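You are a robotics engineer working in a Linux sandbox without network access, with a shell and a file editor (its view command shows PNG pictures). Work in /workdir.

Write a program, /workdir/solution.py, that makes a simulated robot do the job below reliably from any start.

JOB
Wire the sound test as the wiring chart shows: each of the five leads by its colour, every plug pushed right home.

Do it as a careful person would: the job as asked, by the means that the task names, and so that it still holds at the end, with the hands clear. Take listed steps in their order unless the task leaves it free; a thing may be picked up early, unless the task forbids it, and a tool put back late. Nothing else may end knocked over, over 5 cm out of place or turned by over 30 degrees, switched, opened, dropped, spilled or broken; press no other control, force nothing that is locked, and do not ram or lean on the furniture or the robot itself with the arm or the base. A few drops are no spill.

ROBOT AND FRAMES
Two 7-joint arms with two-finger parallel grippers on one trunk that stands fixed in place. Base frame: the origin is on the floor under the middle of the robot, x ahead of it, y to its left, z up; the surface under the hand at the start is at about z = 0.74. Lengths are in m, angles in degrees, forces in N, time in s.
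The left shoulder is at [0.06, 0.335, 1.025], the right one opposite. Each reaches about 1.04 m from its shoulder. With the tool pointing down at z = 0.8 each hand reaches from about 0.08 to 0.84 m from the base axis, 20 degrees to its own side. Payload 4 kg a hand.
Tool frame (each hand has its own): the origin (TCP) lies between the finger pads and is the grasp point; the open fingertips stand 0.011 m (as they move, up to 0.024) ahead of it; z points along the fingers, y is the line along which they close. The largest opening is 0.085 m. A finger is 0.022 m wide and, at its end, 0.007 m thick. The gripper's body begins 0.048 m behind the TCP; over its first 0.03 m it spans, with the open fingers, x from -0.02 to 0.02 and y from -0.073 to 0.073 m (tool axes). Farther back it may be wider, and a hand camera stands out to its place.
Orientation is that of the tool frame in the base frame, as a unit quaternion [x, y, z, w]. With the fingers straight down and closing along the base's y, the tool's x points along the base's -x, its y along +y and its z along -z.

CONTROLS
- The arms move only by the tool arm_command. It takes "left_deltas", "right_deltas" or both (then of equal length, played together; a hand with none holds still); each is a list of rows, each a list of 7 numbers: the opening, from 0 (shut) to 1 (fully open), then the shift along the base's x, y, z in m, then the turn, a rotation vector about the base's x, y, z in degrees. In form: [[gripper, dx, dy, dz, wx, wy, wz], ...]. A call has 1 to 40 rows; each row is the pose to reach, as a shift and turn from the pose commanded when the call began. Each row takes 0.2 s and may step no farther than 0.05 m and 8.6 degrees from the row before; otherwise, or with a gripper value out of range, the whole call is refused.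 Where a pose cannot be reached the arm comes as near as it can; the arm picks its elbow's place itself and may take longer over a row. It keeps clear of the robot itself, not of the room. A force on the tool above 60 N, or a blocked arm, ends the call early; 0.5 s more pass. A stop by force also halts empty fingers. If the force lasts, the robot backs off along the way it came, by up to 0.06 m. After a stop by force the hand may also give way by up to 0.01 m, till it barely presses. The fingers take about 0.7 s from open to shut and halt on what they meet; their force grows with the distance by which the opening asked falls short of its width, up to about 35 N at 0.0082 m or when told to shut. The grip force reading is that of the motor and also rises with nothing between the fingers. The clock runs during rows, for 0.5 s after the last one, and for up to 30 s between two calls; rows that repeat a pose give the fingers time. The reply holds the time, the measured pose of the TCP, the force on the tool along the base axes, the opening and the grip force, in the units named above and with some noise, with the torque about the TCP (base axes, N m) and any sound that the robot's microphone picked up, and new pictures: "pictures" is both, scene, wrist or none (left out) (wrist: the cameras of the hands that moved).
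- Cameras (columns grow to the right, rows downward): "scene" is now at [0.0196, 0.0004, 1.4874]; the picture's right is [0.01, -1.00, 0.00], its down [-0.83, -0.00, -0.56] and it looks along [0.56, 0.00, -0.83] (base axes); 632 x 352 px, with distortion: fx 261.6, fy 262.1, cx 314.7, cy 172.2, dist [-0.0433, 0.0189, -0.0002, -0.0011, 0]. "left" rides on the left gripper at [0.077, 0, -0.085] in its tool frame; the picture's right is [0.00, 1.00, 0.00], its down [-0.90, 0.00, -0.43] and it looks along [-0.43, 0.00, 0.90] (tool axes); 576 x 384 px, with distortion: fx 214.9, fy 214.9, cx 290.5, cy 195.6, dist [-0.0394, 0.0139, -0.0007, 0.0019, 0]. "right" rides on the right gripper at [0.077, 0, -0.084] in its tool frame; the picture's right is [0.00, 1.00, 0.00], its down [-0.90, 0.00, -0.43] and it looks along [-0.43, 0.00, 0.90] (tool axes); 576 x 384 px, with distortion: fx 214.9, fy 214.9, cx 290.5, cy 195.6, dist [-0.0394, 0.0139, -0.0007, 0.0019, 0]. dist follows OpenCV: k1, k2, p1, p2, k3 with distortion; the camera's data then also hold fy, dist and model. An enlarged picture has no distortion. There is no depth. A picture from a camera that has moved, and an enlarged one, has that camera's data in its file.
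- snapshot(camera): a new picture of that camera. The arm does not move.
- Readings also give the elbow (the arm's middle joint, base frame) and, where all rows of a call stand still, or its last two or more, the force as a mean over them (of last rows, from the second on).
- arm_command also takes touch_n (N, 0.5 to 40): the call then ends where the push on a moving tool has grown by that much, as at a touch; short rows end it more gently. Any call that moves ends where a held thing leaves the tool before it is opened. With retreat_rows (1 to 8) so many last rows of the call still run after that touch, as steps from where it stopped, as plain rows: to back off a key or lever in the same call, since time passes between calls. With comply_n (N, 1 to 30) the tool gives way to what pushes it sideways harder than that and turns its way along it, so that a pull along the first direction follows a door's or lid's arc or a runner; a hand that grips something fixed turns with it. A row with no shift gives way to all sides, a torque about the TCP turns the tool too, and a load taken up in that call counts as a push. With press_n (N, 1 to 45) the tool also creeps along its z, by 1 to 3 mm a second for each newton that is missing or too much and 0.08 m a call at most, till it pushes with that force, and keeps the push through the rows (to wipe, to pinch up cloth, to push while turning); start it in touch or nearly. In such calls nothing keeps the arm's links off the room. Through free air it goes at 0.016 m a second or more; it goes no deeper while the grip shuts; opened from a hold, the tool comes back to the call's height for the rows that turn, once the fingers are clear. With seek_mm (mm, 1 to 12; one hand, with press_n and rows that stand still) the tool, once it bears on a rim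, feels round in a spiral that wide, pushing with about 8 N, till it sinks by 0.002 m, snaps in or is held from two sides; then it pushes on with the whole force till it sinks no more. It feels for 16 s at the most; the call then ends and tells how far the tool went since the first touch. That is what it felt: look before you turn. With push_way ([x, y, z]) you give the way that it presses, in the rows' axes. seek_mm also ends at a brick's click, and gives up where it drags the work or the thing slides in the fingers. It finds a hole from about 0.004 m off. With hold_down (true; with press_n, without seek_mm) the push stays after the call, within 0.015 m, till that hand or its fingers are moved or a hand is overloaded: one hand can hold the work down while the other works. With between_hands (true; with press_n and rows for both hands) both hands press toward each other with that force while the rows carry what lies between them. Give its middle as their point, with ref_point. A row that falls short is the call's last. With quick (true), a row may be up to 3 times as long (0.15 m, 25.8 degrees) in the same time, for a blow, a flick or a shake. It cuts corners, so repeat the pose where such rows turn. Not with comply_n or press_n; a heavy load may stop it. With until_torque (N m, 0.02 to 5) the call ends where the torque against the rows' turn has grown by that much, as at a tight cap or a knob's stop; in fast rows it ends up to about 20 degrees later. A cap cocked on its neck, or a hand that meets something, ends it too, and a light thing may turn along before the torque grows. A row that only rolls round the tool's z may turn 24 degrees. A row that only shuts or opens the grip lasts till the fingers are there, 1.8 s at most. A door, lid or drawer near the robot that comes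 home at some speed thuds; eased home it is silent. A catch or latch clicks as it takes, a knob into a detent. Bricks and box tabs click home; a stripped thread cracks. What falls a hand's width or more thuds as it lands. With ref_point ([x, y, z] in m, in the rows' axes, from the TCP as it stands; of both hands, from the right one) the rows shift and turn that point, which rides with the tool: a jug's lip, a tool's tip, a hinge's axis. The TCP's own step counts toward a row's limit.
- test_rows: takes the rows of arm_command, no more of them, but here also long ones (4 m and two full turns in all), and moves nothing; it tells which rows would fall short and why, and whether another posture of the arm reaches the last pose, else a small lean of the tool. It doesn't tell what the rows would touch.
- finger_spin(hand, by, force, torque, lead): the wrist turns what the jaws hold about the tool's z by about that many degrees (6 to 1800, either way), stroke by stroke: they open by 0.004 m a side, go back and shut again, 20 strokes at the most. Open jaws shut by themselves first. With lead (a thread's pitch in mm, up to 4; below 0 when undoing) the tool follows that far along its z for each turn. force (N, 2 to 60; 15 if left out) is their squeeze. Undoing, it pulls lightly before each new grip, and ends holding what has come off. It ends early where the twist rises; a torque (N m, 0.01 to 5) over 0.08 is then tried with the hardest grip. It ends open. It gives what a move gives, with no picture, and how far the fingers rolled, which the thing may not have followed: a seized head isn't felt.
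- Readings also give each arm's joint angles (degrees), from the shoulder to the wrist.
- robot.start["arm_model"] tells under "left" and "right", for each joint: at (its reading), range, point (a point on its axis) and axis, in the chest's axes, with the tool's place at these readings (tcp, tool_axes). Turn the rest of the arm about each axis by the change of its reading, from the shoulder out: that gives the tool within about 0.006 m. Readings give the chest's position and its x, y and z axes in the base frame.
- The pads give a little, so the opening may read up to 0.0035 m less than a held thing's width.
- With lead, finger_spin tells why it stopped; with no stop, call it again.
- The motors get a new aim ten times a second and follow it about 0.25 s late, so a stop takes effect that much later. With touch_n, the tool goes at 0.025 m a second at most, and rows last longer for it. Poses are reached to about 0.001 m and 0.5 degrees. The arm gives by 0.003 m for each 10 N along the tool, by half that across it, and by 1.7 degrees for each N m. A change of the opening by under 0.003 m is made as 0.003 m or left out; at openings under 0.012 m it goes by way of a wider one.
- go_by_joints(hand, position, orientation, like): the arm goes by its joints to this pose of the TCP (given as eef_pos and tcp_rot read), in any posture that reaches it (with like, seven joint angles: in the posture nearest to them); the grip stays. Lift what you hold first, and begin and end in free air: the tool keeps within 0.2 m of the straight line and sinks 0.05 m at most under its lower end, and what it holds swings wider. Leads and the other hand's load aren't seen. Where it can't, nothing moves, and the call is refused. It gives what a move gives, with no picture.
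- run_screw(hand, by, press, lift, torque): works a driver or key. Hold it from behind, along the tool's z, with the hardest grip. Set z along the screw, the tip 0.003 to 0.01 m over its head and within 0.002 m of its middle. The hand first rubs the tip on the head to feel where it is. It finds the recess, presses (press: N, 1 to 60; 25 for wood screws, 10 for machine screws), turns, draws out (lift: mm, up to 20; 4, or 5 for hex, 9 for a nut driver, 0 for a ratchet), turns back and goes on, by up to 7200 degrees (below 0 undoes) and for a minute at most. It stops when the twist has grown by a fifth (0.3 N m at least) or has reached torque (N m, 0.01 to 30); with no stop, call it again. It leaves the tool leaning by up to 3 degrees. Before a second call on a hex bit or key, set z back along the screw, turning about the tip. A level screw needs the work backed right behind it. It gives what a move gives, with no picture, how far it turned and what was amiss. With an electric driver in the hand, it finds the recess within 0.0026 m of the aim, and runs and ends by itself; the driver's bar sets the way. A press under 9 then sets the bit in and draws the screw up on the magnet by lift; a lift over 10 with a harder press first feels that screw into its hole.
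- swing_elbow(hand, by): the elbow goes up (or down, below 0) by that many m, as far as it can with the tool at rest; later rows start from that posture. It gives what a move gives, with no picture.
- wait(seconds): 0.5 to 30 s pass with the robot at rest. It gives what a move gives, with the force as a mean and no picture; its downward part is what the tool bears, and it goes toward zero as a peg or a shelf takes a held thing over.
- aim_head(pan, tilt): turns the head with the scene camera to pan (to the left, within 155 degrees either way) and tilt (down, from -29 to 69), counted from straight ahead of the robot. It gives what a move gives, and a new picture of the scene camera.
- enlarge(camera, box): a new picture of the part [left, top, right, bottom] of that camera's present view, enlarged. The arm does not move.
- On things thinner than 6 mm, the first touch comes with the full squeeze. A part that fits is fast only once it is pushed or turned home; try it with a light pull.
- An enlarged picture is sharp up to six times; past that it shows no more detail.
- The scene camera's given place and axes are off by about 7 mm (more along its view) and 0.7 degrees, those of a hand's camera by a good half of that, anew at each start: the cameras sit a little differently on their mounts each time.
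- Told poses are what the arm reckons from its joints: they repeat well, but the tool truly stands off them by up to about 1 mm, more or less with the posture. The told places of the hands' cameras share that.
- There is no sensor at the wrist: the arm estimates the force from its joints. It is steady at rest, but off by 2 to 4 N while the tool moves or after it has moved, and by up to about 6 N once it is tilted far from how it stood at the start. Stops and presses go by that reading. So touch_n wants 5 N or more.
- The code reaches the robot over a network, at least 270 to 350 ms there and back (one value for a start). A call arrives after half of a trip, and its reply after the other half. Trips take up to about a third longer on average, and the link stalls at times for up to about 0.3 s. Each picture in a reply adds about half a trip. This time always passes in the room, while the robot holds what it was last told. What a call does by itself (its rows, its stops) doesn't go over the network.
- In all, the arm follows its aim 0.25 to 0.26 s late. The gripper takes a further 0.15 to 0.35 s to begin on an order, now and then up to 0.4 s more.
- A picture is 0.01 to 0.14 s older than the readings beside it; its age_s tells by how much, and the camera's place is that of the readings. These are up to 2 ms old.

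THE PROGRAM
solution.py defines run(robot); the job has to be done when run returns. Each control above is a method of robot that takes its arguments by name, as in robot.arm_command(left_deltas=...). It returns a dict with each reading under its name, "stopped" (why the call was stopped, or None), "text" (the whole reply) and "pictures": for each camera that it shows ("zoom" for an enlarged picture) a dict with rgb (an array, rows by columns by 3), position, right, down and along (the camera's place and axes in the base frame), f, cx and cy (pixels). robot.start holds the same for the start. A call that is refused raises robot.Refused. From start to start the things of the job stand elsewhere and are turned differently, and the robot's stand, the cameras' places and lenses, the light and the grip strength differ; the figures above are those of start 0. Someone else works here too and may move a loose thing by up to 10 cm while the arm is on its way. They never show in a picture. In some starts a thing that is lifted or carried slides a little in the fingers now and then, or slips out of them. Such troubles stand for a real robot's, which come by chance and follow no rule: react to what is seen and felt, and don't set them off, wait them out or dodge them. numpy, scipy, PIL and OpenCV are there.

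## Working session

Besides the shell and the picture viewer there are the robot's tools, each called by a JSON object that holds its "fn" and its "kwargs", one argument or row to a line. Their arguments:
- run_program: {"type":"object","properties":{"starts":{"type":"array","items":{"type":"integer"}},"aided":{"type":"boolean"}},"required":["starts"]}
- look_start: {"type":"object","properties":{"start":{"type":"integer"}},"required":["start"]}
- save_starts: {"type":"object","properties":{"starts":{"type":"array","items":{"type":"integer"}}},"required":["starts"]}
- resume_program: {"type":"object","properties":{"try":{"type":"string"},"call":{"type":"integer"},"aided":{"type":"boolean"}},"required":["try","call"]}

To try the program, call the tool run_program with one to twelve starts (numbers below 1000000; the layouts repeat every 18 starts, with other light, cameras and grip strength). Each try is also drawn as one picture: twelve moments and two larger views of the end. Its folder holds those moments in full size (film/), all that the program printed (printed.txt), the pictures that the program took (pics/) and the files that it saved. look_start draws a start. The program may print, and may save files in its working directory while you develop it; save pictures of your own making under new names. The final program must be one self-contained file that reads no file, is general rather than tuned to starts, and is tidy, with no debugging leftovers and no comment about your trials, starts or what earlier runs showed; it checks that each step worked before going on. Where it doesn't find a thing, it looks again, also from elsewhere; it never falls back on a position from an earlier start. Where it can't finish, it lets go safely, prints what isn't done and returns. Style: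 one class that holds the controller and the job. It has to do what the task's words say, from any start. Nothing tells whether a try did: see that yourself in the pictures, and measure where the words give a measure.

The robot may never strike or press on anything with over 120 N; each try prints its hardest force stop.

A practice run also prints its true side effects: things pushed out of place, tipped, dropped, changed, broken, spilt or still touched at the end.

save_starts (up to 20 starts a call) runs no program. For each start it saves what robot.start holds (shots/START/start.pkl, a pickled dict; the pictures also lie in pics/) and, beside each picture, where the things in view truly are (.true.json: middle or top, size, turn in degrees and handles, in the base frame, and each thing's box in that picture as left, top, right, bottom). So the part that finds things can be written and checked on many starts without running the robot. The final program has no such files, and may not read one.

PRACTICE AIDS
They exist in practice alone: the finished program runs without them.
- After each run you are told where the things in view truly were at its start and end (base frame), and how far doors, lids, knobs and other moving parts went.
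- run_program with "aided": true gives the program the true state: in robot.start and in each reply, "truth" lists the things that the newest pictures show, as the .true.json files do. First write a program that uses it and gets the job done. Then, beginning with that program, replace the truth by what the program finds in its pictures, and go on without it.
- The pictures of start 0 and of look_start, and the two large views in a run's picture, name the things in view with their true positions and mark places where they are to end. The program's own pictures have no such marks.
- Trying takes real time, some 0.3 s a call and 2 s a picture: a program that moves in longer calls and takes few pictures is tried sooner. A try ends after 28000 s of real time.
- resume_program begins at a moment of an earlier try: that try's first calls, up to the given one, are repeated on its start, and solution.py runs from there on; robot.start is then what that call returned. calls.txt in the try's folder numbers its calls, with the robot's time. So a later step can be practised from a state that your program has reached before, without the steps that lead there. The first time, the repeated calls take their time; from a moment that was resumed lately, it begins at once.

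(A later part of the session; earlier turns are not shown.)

```bash
cd /workdir && sed -n 1010,1290p solution.py
```

```text
        cord = self.in_panel(cloud)[:, 0] > np.where(black, 0.05, 0.035)
        for plug in plugs:
            along, across, up = ((cloud - plug.middle) @ turn("z", plug.yaw)).T
            own = (colours == COLOURS.index(plug.colour)) & (np.abs(across) < 0.013) & (up < 0.02)
            shadow = black & (np.abs(across) < 0.02) & (up < 0.007)
            cord &= ~((own | shadow) & (along > -0.026) & (along < 0.025))
        cord[cord] = in_long_pieces(cloud[cord])
        self.cords = self.in_panel(cloud[cord & (cloud[:, 2] > BENCH + 0.005)])
        fixed = [self.on_bench([0], np.arange(-0.29, 0.28, 0.002), height)[0] for height in (0.013, 0.04, PANEL_HEIGHT)]
        fixed += [plug_edges(self.chart[k], self.home("left", k), self.row[2]) for k in self.wired]
        for plug in plugs:
            tail = (black | (colours == COLOURS.index(plug.colour))) & (cKDTree(plug.tail).query(cloud)[0] < 0.009)
            plug.cords = cloud[cord & ~tail]
            plug.solids = np.vstack(fixed + [plug_edges(p.colour, p.middle, p.yaw) for p in plugs if p is not plug])
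            plug.grasp = plan_grasp(plug)

    # ------------------------------------------------------------ handling plugs

    def holds_plug(self, hand):
        return self.grip[hand] == 0 and abs(self.reading[hand + "_finger_gap"] - 2 * HALF_WIDTH) < 0.0025

    def withdraw(self, hand):
        """Open a little and rise along the fingers, clear of the cords."""
        self.set_gap(hand, max(0.022, self.reading[hand + "_finger_gap"]))
        at, axes = self.pose(hand)
        self.move(hand, (at - axes[:, 2] * max(0.04, BENCH + 0.095 - at[2]), axes), step=0.02)

    def inspect(self, plug):
        """Look at a plug closely, if need be from two sides, and correct its place; tells whether it is still there."""
        hand, yaw, frame = plug.hand, plug.grasp.yaw, turn("z", plug.yaw)
        axes = tool_axes(yaw, GRASP_PITCH)
        hover = tcp_over(plug.middle, yaw, plug.middle[2] - HALF_WIDTH - BENCH) - 0.078 * axes[:, 2]
        around = grid(plug.middle, frame[:, 0], frame[:, 1], np.linspace(-0.045, 0.035, 9), np.linspace(-0.04, 0.04, 9))
        aside = hover + turn("z", yaw) @ [0.005, 0.04 * SIDE[hand], 0.02]
        self.grip[hand] = GRASP_GAP / FULL_OPENING
        views = []
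        for poses in ([(hover + 0.04 * UP, axes), (hover, axes)], [(aside, axes)]):
            if not self.move(hand, *poses):
                return False
            views.append(add_colour_maps(self.look(hand, around), around))
            middle, fitted, match = fit_plug(views, plug.colour, plug.middle, frame, (0.003, 0.003, 0.001, 3, 3, 6))
            moved = np.linalg.norm(middle - plug.middle)
            if match > 0.75 and moved < 0.006:
                break
        if match < (0.4 if moved < 0.009 else 0.7):
            return False
        plug.middle, plug.yaw, plug.ahead = middle, yaw_of(fitted[:, 0]), fitted[:, 0]
        plug.grasp = plan_grasp(plug)
        return True

    def close_on(self, plug):
        """Bring the fingers down round a plug and shut them; tells whether they got there."""
        hand, grasp = plug.hand, plug.grasp
        axes, left = tool_axes(grasp.yaw, GRASP_PITCH), heading(grasp.yaw + 90)
        tips, top = grasp.tips, grasp.place[2] + HALF_WIDTH + 0.001 - BENCH

        def over(offset, height):
            return tcp_over(grasp.place, grasp.yaw, tips) + offset * left - axes[:, 2] * (height - tips), axes

        if grasp.entry is None:
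            self.grip[hand] = grasp.gap / FULL_OPENING
            self.move(hand, over(grasp.offset, top + 0.06), over(grasp.offset, top + 0.035), step=0.02)
        else:
            self.set_gap(hand, 0)
            self.move(hand, over(grasp.entry, max(0.07, top + 0.02)), step=0.02)
            if not self.move(hand, over(grasp.entry, top), over(grasp.offset, top), step=0.005, touch_n=10):
                self.move(hand, over(grasp.offset, top + 0.005), step=0.005, touch_n=10)
            self.set_gap(hand, grasp.gap)
        if not self.move(hand, over(grasp.offset, tips), step=0.005, touch_n=8):
            if self.pose(hand)[0][2] > over(grasp.offset, top - 0.005)[0][2]:
                return False
            self.move(hand, (self.pose(hand)[0] + 0.001 * UP, axes))
        if abs(grasp.offset) > 0.001:
            self.move(hand, (self.pose(hand)[0] - 0.8 * grasp.offset * left, axes))
        self.set_gap(hand, 0)
        return True

    def draw_out(self, plug):
        """Draw a hemmed-in plug, held by any part, over the bench into the open."""
        way = plug.grasp.tow
        if way is None:
            ways = [0.04 * heading(yaw) for yaw in range(-180, 180, 15)]
            out, left = self.in_panel(plug.middle + np.array(ways)).T
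            inside = (out > 0.045) & (out < 0.24) & (left > -0.38) & (left < 0.29)
            way = way_out(plug, list(itertools.compress(ways, inside)) or ways)
        at, axes = self.pose(plug.hand)
        self.move(plug.hand, (at + 0.002 * UP, axes), (at + 0.002 * UP + way, axes), step=0.005, touch_n=7)

    def take_up(self, plug):
        """Note how the grasped plug sits in the tool's axes, and free it from what stands over it."""
        at, axes = self.pose(plug.hand)
        hold = SimpleNamespace(hand=plug.hand, colour=plug.colour, middle=(plug.middle - at) @ axes * [1, 0, 1],
                               ahead=unit(plug.ahead @ axes * [1, 0, 1]), pitch=GRASP_PITCH)
        if is_pinned(plug):
            self.move(plug.hand, (at - 0.025 * heading(plug.grasp.yaw), axes), step=0.008)
        return hold

    def carry(self, hold, middle):
        """Carry the plug over the cords and down to middle, pointing at the panel; tells whether it got there."""
        for _ in range(2):
            at, axes = self.pose(hold.hand)
            lifted = at + UP * (CARRY_HEIGHT - (at + axes @ hold.middle)[2]), axes
            over = holding_pose(hold, np.array([*middle[:2], CARRY_HEIGHT]), self.row[2])
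            if self.holds_plug(hold.hand) and self.move(hold.hand, lifted, over, holding_pose(hold, middle, self.row[2]),
                                                        step=0.018):
                return self.holds_plug(hold.hand)
        return False

    def lay_down(self, hold, spot):
        """Lower the held plug to the bench at spot; tells whether nothing was in its way."""
        middle = self.on_bench([spot[0]], [spot[1]], HALF_WIDTH)[0, 0]
        if not self.carry(hold, middle + 0.02 * UP):
            return False
        at, axes = holding_pose(hold, middle, self.row[2])
        self.move(hold.hand, (at, axes), step=0.004, touch_n=6)
        return self.pose(hold.hand)[0][2] < at[2] + 0.008

    def check_hold(self, hold):
        """Look how the plug sits between the fingers and correct hold; tells whether it is fit to be pushed."""
        at, axes = self.pose(hold.hand)
        middle, ahead, left = at + axes @ hold.middle, axes @ hold.ahead, axes[:, 1]
        view = self.look(hold.hand, grid(middle, ahead, left, [-0.045, 0.06], [-0.02, 0.02]))
        add_colour_maps(view, grid(middle, ahead, left, np.linspace(-0.04, -0.025, 4), np.linspace(-0.025, 0.025, 11)))
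        middle, frame, match = fit_held_plug(view, hold.colour, middle, np.c_[ahead, left, np.cross(ahead, left)])
        if match < 0.55:
            return False
        hold.middle, hold.ahead = (middle - at) @ axes, unit(frame[:, 0] @ axes * [1, 0, 1])
        pitch = np.degrees(np.arctan2(hold.ahead[2], -hold.ahead[0]))
        if abs(pitch - hold.pitch) > 5:
            hold.pitch = pitch
        return (hold.middle[2] < FINGERTIP + 0.004 and -0.016 < hold.middle[0] < 0.003
                and HOLDING_PITCH[0] - 7 < hold.pitch < HOLDING_PITCH[1] + 5)

    def press(self, hand, force, rock=0.0, **options):
        """Press toward the panel, rocking the tool's pitch on the way; tells whether the plug was heard to snap in."""
        rows = [[0, 0, 0, 0, *(share * rock * heading(self.row[2] - 90))] for share in (0.25, 0.5, 0.75, 1, 1, 1)]
        return "snap" in self.command({hand: rows}, press_n=force, push_way=heading(self.row[2]).tolist(), **options)["text"]

    def seat(self, hold, socket):
        """Push the held plug home, in two tries at most; tells whether it snapped in."""
        hand, yaw, inward = hold.hand, self.row[2], heading(self.row[2])
        home = self.home(hand, socket)
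        before = home - (PIN[hold.colour] + 0.016) * inward
        if not self.carry(hold, before):
            return False
        for force in (22, 27):
            if not self.check_hold(hold):
                return False
            self.move(hand, holding_pose(hold, before + 0.014 * inward, yaw), step=0.005)
            if not self.holds_plug(hand):
                return False
            snapped = self.press(hand, force, seek_mm=4)
            short = (holding_pose(hold, home, yaw)[0] - self.pose(hand)[0]) @ inward
            if not snapped and short < 0.01:
                mouth = home + (HALF_LENGTH + 0.004) * inward - self.pose(hand)[0]
                snapped = any(self.press(hand, force - 3, rock, ref_point=mouth.tolist()) for rock in ROCKS)
                self.press(hand, 2)
            if snapped:
                return True
            at, axes = self.pose(hand)
            self.move(hand, (at - inward * max(0.008, PIN[hold.colour] + 0.008 - short), axes),
                      holding_pose(hold, before, yaw), step=0.005)
            if not self.holds_plug(hand):
                return False
        return False

    def firm_up(self, hand, socket):
        """Take a seated plug again and push it, since a tug at its cord may have eased it; tells whether it is home."""
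        yaw = self.row[2]
        axes = tool_axes(yaw, GRASP_PITCH)
        at = tcp_over(self.home(hand, socket) - 0.006 * heading(yaw), yaw, SOCKET_HEIGHT - HALF_WIDTH)
        self.grip[hand] = GRASP_GAP / FULL_OPENING
        self.move(hand, (at - 0.07 * axes[:, 2], axes), (at - 0.03 * axes[:, 2], axes), step=0.03)
        self.move(hand, (at, axes), step=0.005, touch_n=8)
        went = np.inf
        if self.pose(hand)[0][2] < at[2] + 0.004:
            self.set_gap(hand, 0)
        if self.holds_plug(hand):
            start = self.pose(hand)[0]
            self.press(hand, 19, NOSE_UP / 2, ref_point=(self.home(hand, socket) + HALF_LENGTH * heading(yaw) - start).tolist())
            went = (self.pose(hand)[0] - start) @ heading(yaw)
            self.press(hand, 2)
        self.withdraw(hand)
        return went < 0.004

    # ------------------------------------------------------------ the job

    def handle(self, plug, spot, plugs):
        """Take a plug and seat it, or lay it aside at spot; gives None if that worked, else what happened instead."""
        if plug.grasp.tow is None and not self.inspect(plug):
            plug.tried += [plug.middle + shift * plug.ahead for shift in DRAWING_GRIPS]
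            return "could not be made out from close by"
        if not self.close_on(plug):
            return "could not be reached"
        if not plug.grasp.seats and self.reading[plug.hand + "_finger_gap"] > CORD_RADIUS:
            self.draw_out(plug)
            return "had to be drawn into the open first"
        if not self.holds_plug(plug.hand):
            return "was missed by the fingers"
        hold = self.take_up(plug)
        if spot is not None:
            self.moves[plug.socket] += 1
            if self.lay_down(hold, spot):
                return None
        if self.seat(hold, plug.socket):
            self.pushed_home.add(plug.socket)
            return None
        if not self.holds_plug(plug.hand):
            return "slipped out of the fingers"
        lane = np.array([0.08, SOCKET_ROW[plug.socket]])
        spots = free_spots(plug, plugs, self.cords) + [(plug.places[1], 0.0)]
        self.lay_down(hold, max(spots, key=lambda free: free[1] - 0.15 * np.linalg.norm(free[0] - lane))[0])
        return "could not be seated with this hold and was laid down"

    def wire_next(self, plugs):
        plug, spot = choose_step(plugs, self.cords)
        setback = self.handle(plug, spot, plugs)
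        self.failures[plug.socket] = plug.failures + 1 if setback else 0
        if setback:
            print(f"A {plug.colour} plug {setback}; looking again.")
        if not plug.grasp.seats:
            plug.tried.append(plug.grasp.place)
        self.withdraw(plug.hand)
        self.firm = set()

    def firm_up_all(self, sockets):
        for hand in HANDS:
            for socket in sockets:
                if (self.home("left", socket)[1] > 0) == (hand == "left"):
                    if self.firm_up(hand, socket):
                        self.firm.add(socket)
                    else:
                        self.failures[socket] += 1
            self.park(hand)

    def wire(self):
        self.prepare()
        for _ in range(45):
            plugs = self.survey()
            unsure = [socket for socket in sorted(self.wired - self.firm) if self.failures[socket] < 3]
            if plugs:
                self.wire_next(plugs)
            elif len(self.wired) < len(SOCKET_ROW):
                raise RuntimeError("no loose plug is to be seen")
            elif unsure:
                self.firm_up_all(unsure)
            elif self.firm == self.wired:
                return
            else:
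                raise RuntimeError("a seated plug could not be pushed once more")
        raise RuntimeError("too many attempts failed")

    def let_go(self):
        """Lay down whatever is held, and take the hands clear."""
        for hand in HANDS:
            at, axes = self.pose(hand)
            if self.holds_plug(hand):
                back = at - 0.03 * heading(self.row[2])
                self.move(hand, (back, axes), (np.array([*back[:2], BENCH + FINGERTIP]), axes), step=0.005, touch_n=6)
                self.withdraw(hand)
            self.park(hand)

    def run(self):
        try:
            self.wire()
        except (RuntimeError, ValueError, self.robot.Refused) as trouble:
            self.let_go()
            empty = [socket + 1 for socket in range(len(SOCKET_ROW)) if socket not in self.wired]
            unsure = [socket + 1 for socket in sorted(self.wired - self.firm)]
            print(f"Not finished: {trouble}. Sockets from the left that are empty: {empty}; "
                  f"wired, but not checked by a last push: {unsure}")


def run(robot):
    SoundTest(robot).run()
```

```bash
cd /workdir && cmp solution.py tmp/solution_027.py && echo same; for d in runs/027_start3*; do echo "$d: printed=[$(cat $d/printed.txt 2>/dev/null | tr '\n' '|')] thud=$(grep -ci thud $d/calls.txt) snap=$(grep -ci snap $d/calls.txt)"; done; ls runs/027_start304 runs/027_start304/film; head -30 runs/027_start304/calls.txt
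```

```text
same
runs/027_start300: printed=[] thud=0 snap=0
runs/027_start301: printed=[] thud=0 snap=0
runs/027_start302: printed=[] thud=0 snap=0
runs/027_start303: printed=[] thud=0 snap=0
runs/027_start304: printed=[A red plug had to be drawn into the open first; looking again.|] thud=0 snap=0
runs/027_start305: printed=[] thud=0 snap=0
runs/027_start306: printed=[] thud=0 snap=0
runs/027_start307: printed=[] thud=0 snap=0
runs/027_start308: printed=[] thud=0 snap=0
runs/027_start309: printed=[] thud=0 snap=0
runs/027_start310: printed=[] thud=0 snap=0
runs/027_start311: printed=[A green plug had to be drawn into the open first; looking again.|] thud=0 snap=0
runs/027_start304:
calls.txt
film
film.png
pics
printed.txt
solution.py

runs/027_start304/film:
00_0s.png
01_25s.png
02_65s.png
03_91s.png
04_118s.png
05_152s.png
06_194s.png
07_243s.png
08_307s.png
09_383s.png
10_475s.png
11_569s.png
1 3.8 s go_by_joints
2 8.6 s go_by_joints
3 10.0 s aim_head
4 14.5 s enlarge
5 17.1 s arm_command
6 19.0 s arm_command
7 21.4 s arm_command
8 24.8 s arm_command
9 27.4 s arm_command
10 39.5 s arm_command
11 42.4 s arm_command
12 44.2 s arm_command
13 46.6 s arm_command
14 50.1 s arm_command
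15 52.7 s arm_command
16 64.9 s arm_command
17 65.3 s enlarge
18 66.2 s enlarge
19 66.7 s enlarge
20 67.2 s enlarge
21 72.2 s arm_command
22 72.5 s enlarge
23 74.6 s arm_command
24 78.0 s arm_command
25 79.4 s arm_command
26 83.1 s arm_command
27 83.5 s enlarge
28 87.4 s arm_command
29 91.1 s arm_command
30 92.5 s arm_command
```

View /workdir/runs/027_start311/film.png

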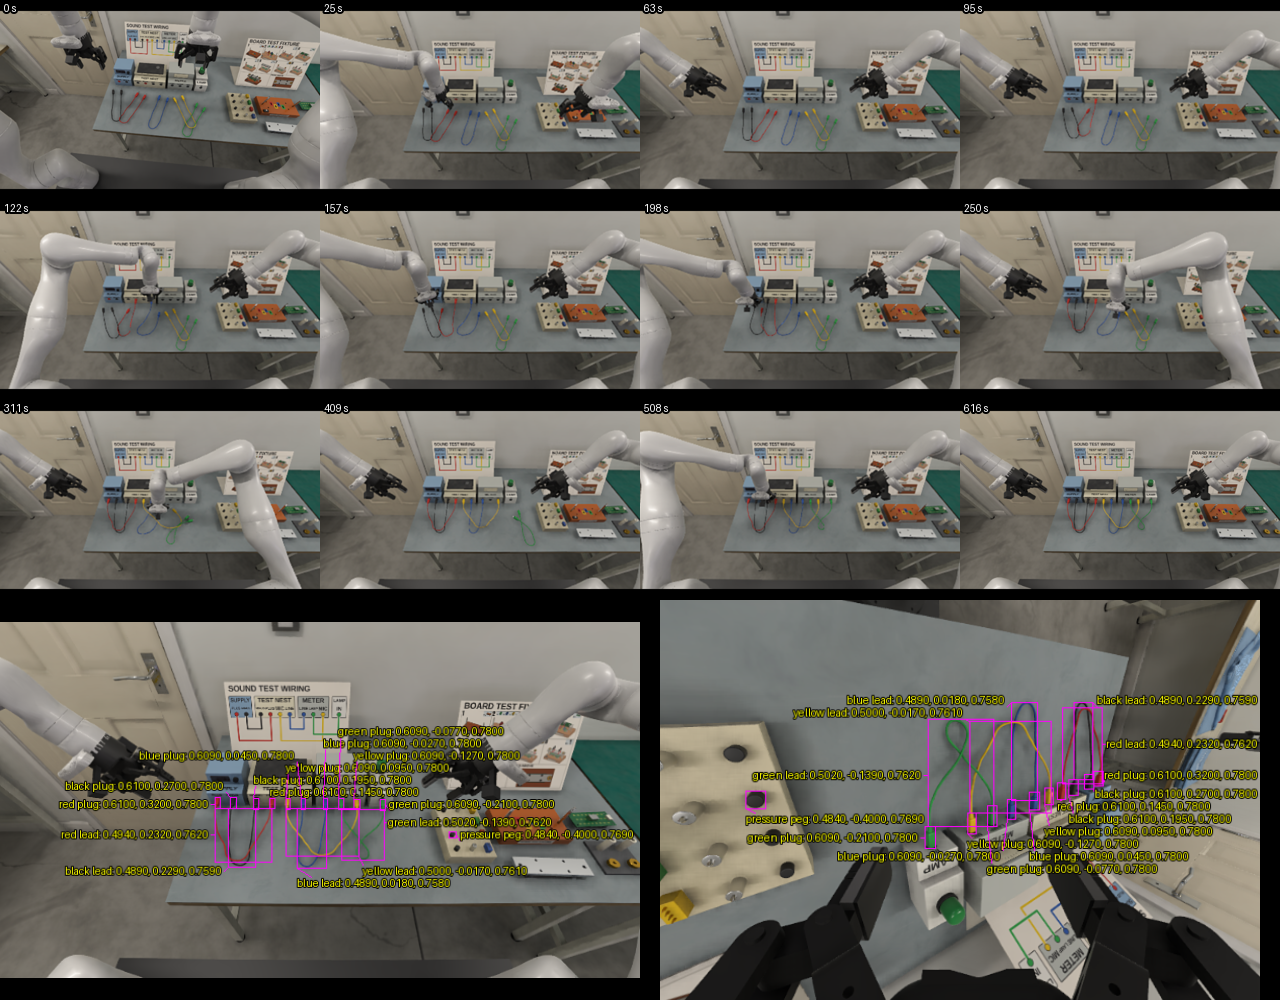

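View /workdir/runs/027_start304/film.png

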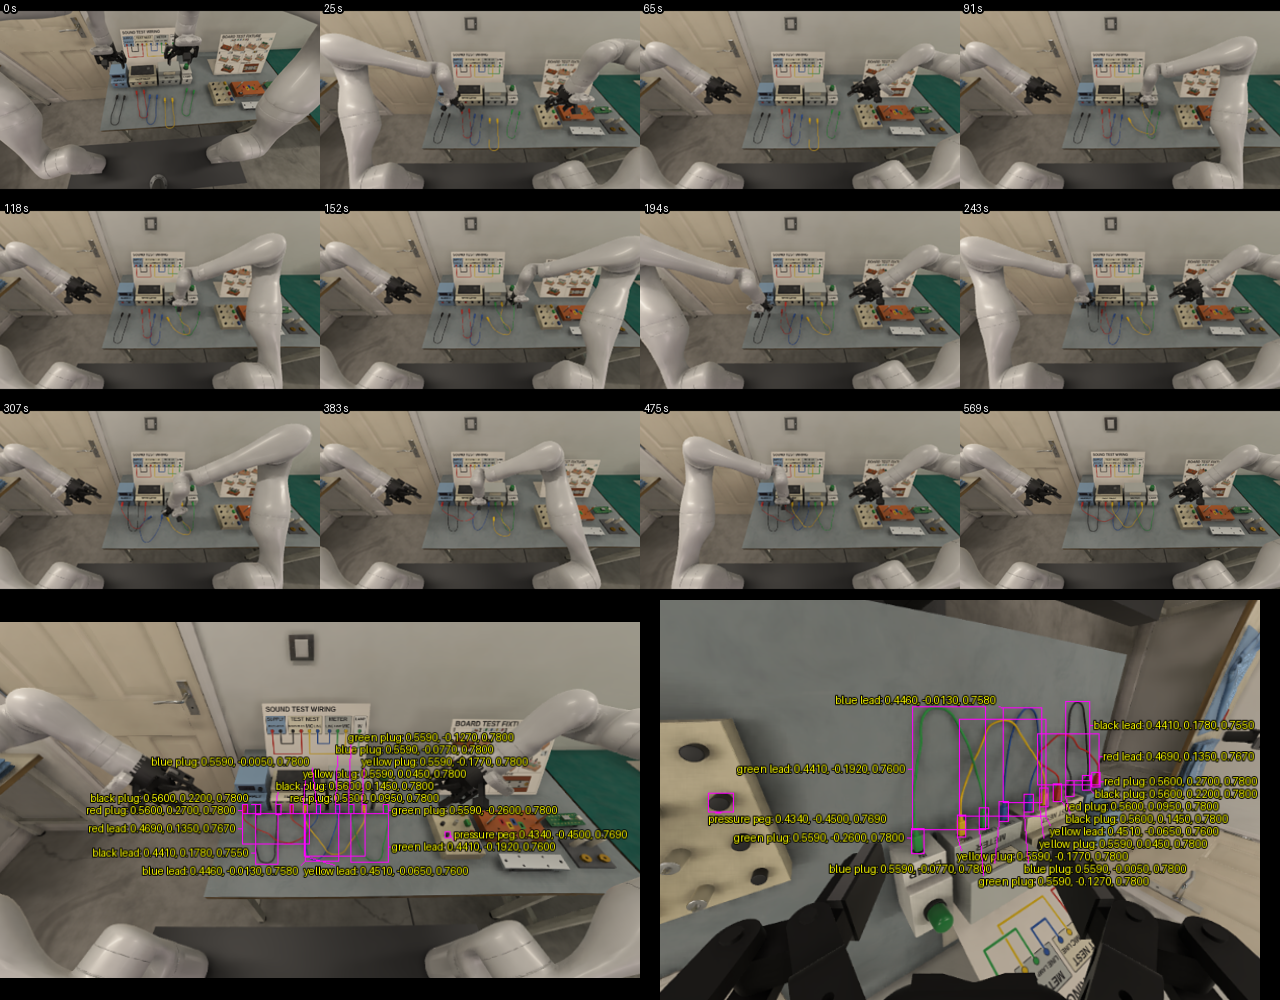

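```bash
cd /workdir; ls runs | cut -d_ -f1 | sort | uniq -c | tail -30; grep -n -E "open\(|pickle|truth|np\.load|imwrite|imread" solution.py; cmp solution.py runs/027_start311/solution.py && echo "solution.py is the file that was run"
```

```text
      1 002
      9 003
      9 004
      4 005
      1 006
      3 007
      1 008
      4 009
      1 010
      1 011
      1 012
      1 013
     12 014
      1 015
      1 016
      1 017
      1 018
     12 019
      1 020
      1 021
     12 022
     12 023
     12 024
     12 025
     12 026
     12 027
solution.py is the file that was run
```

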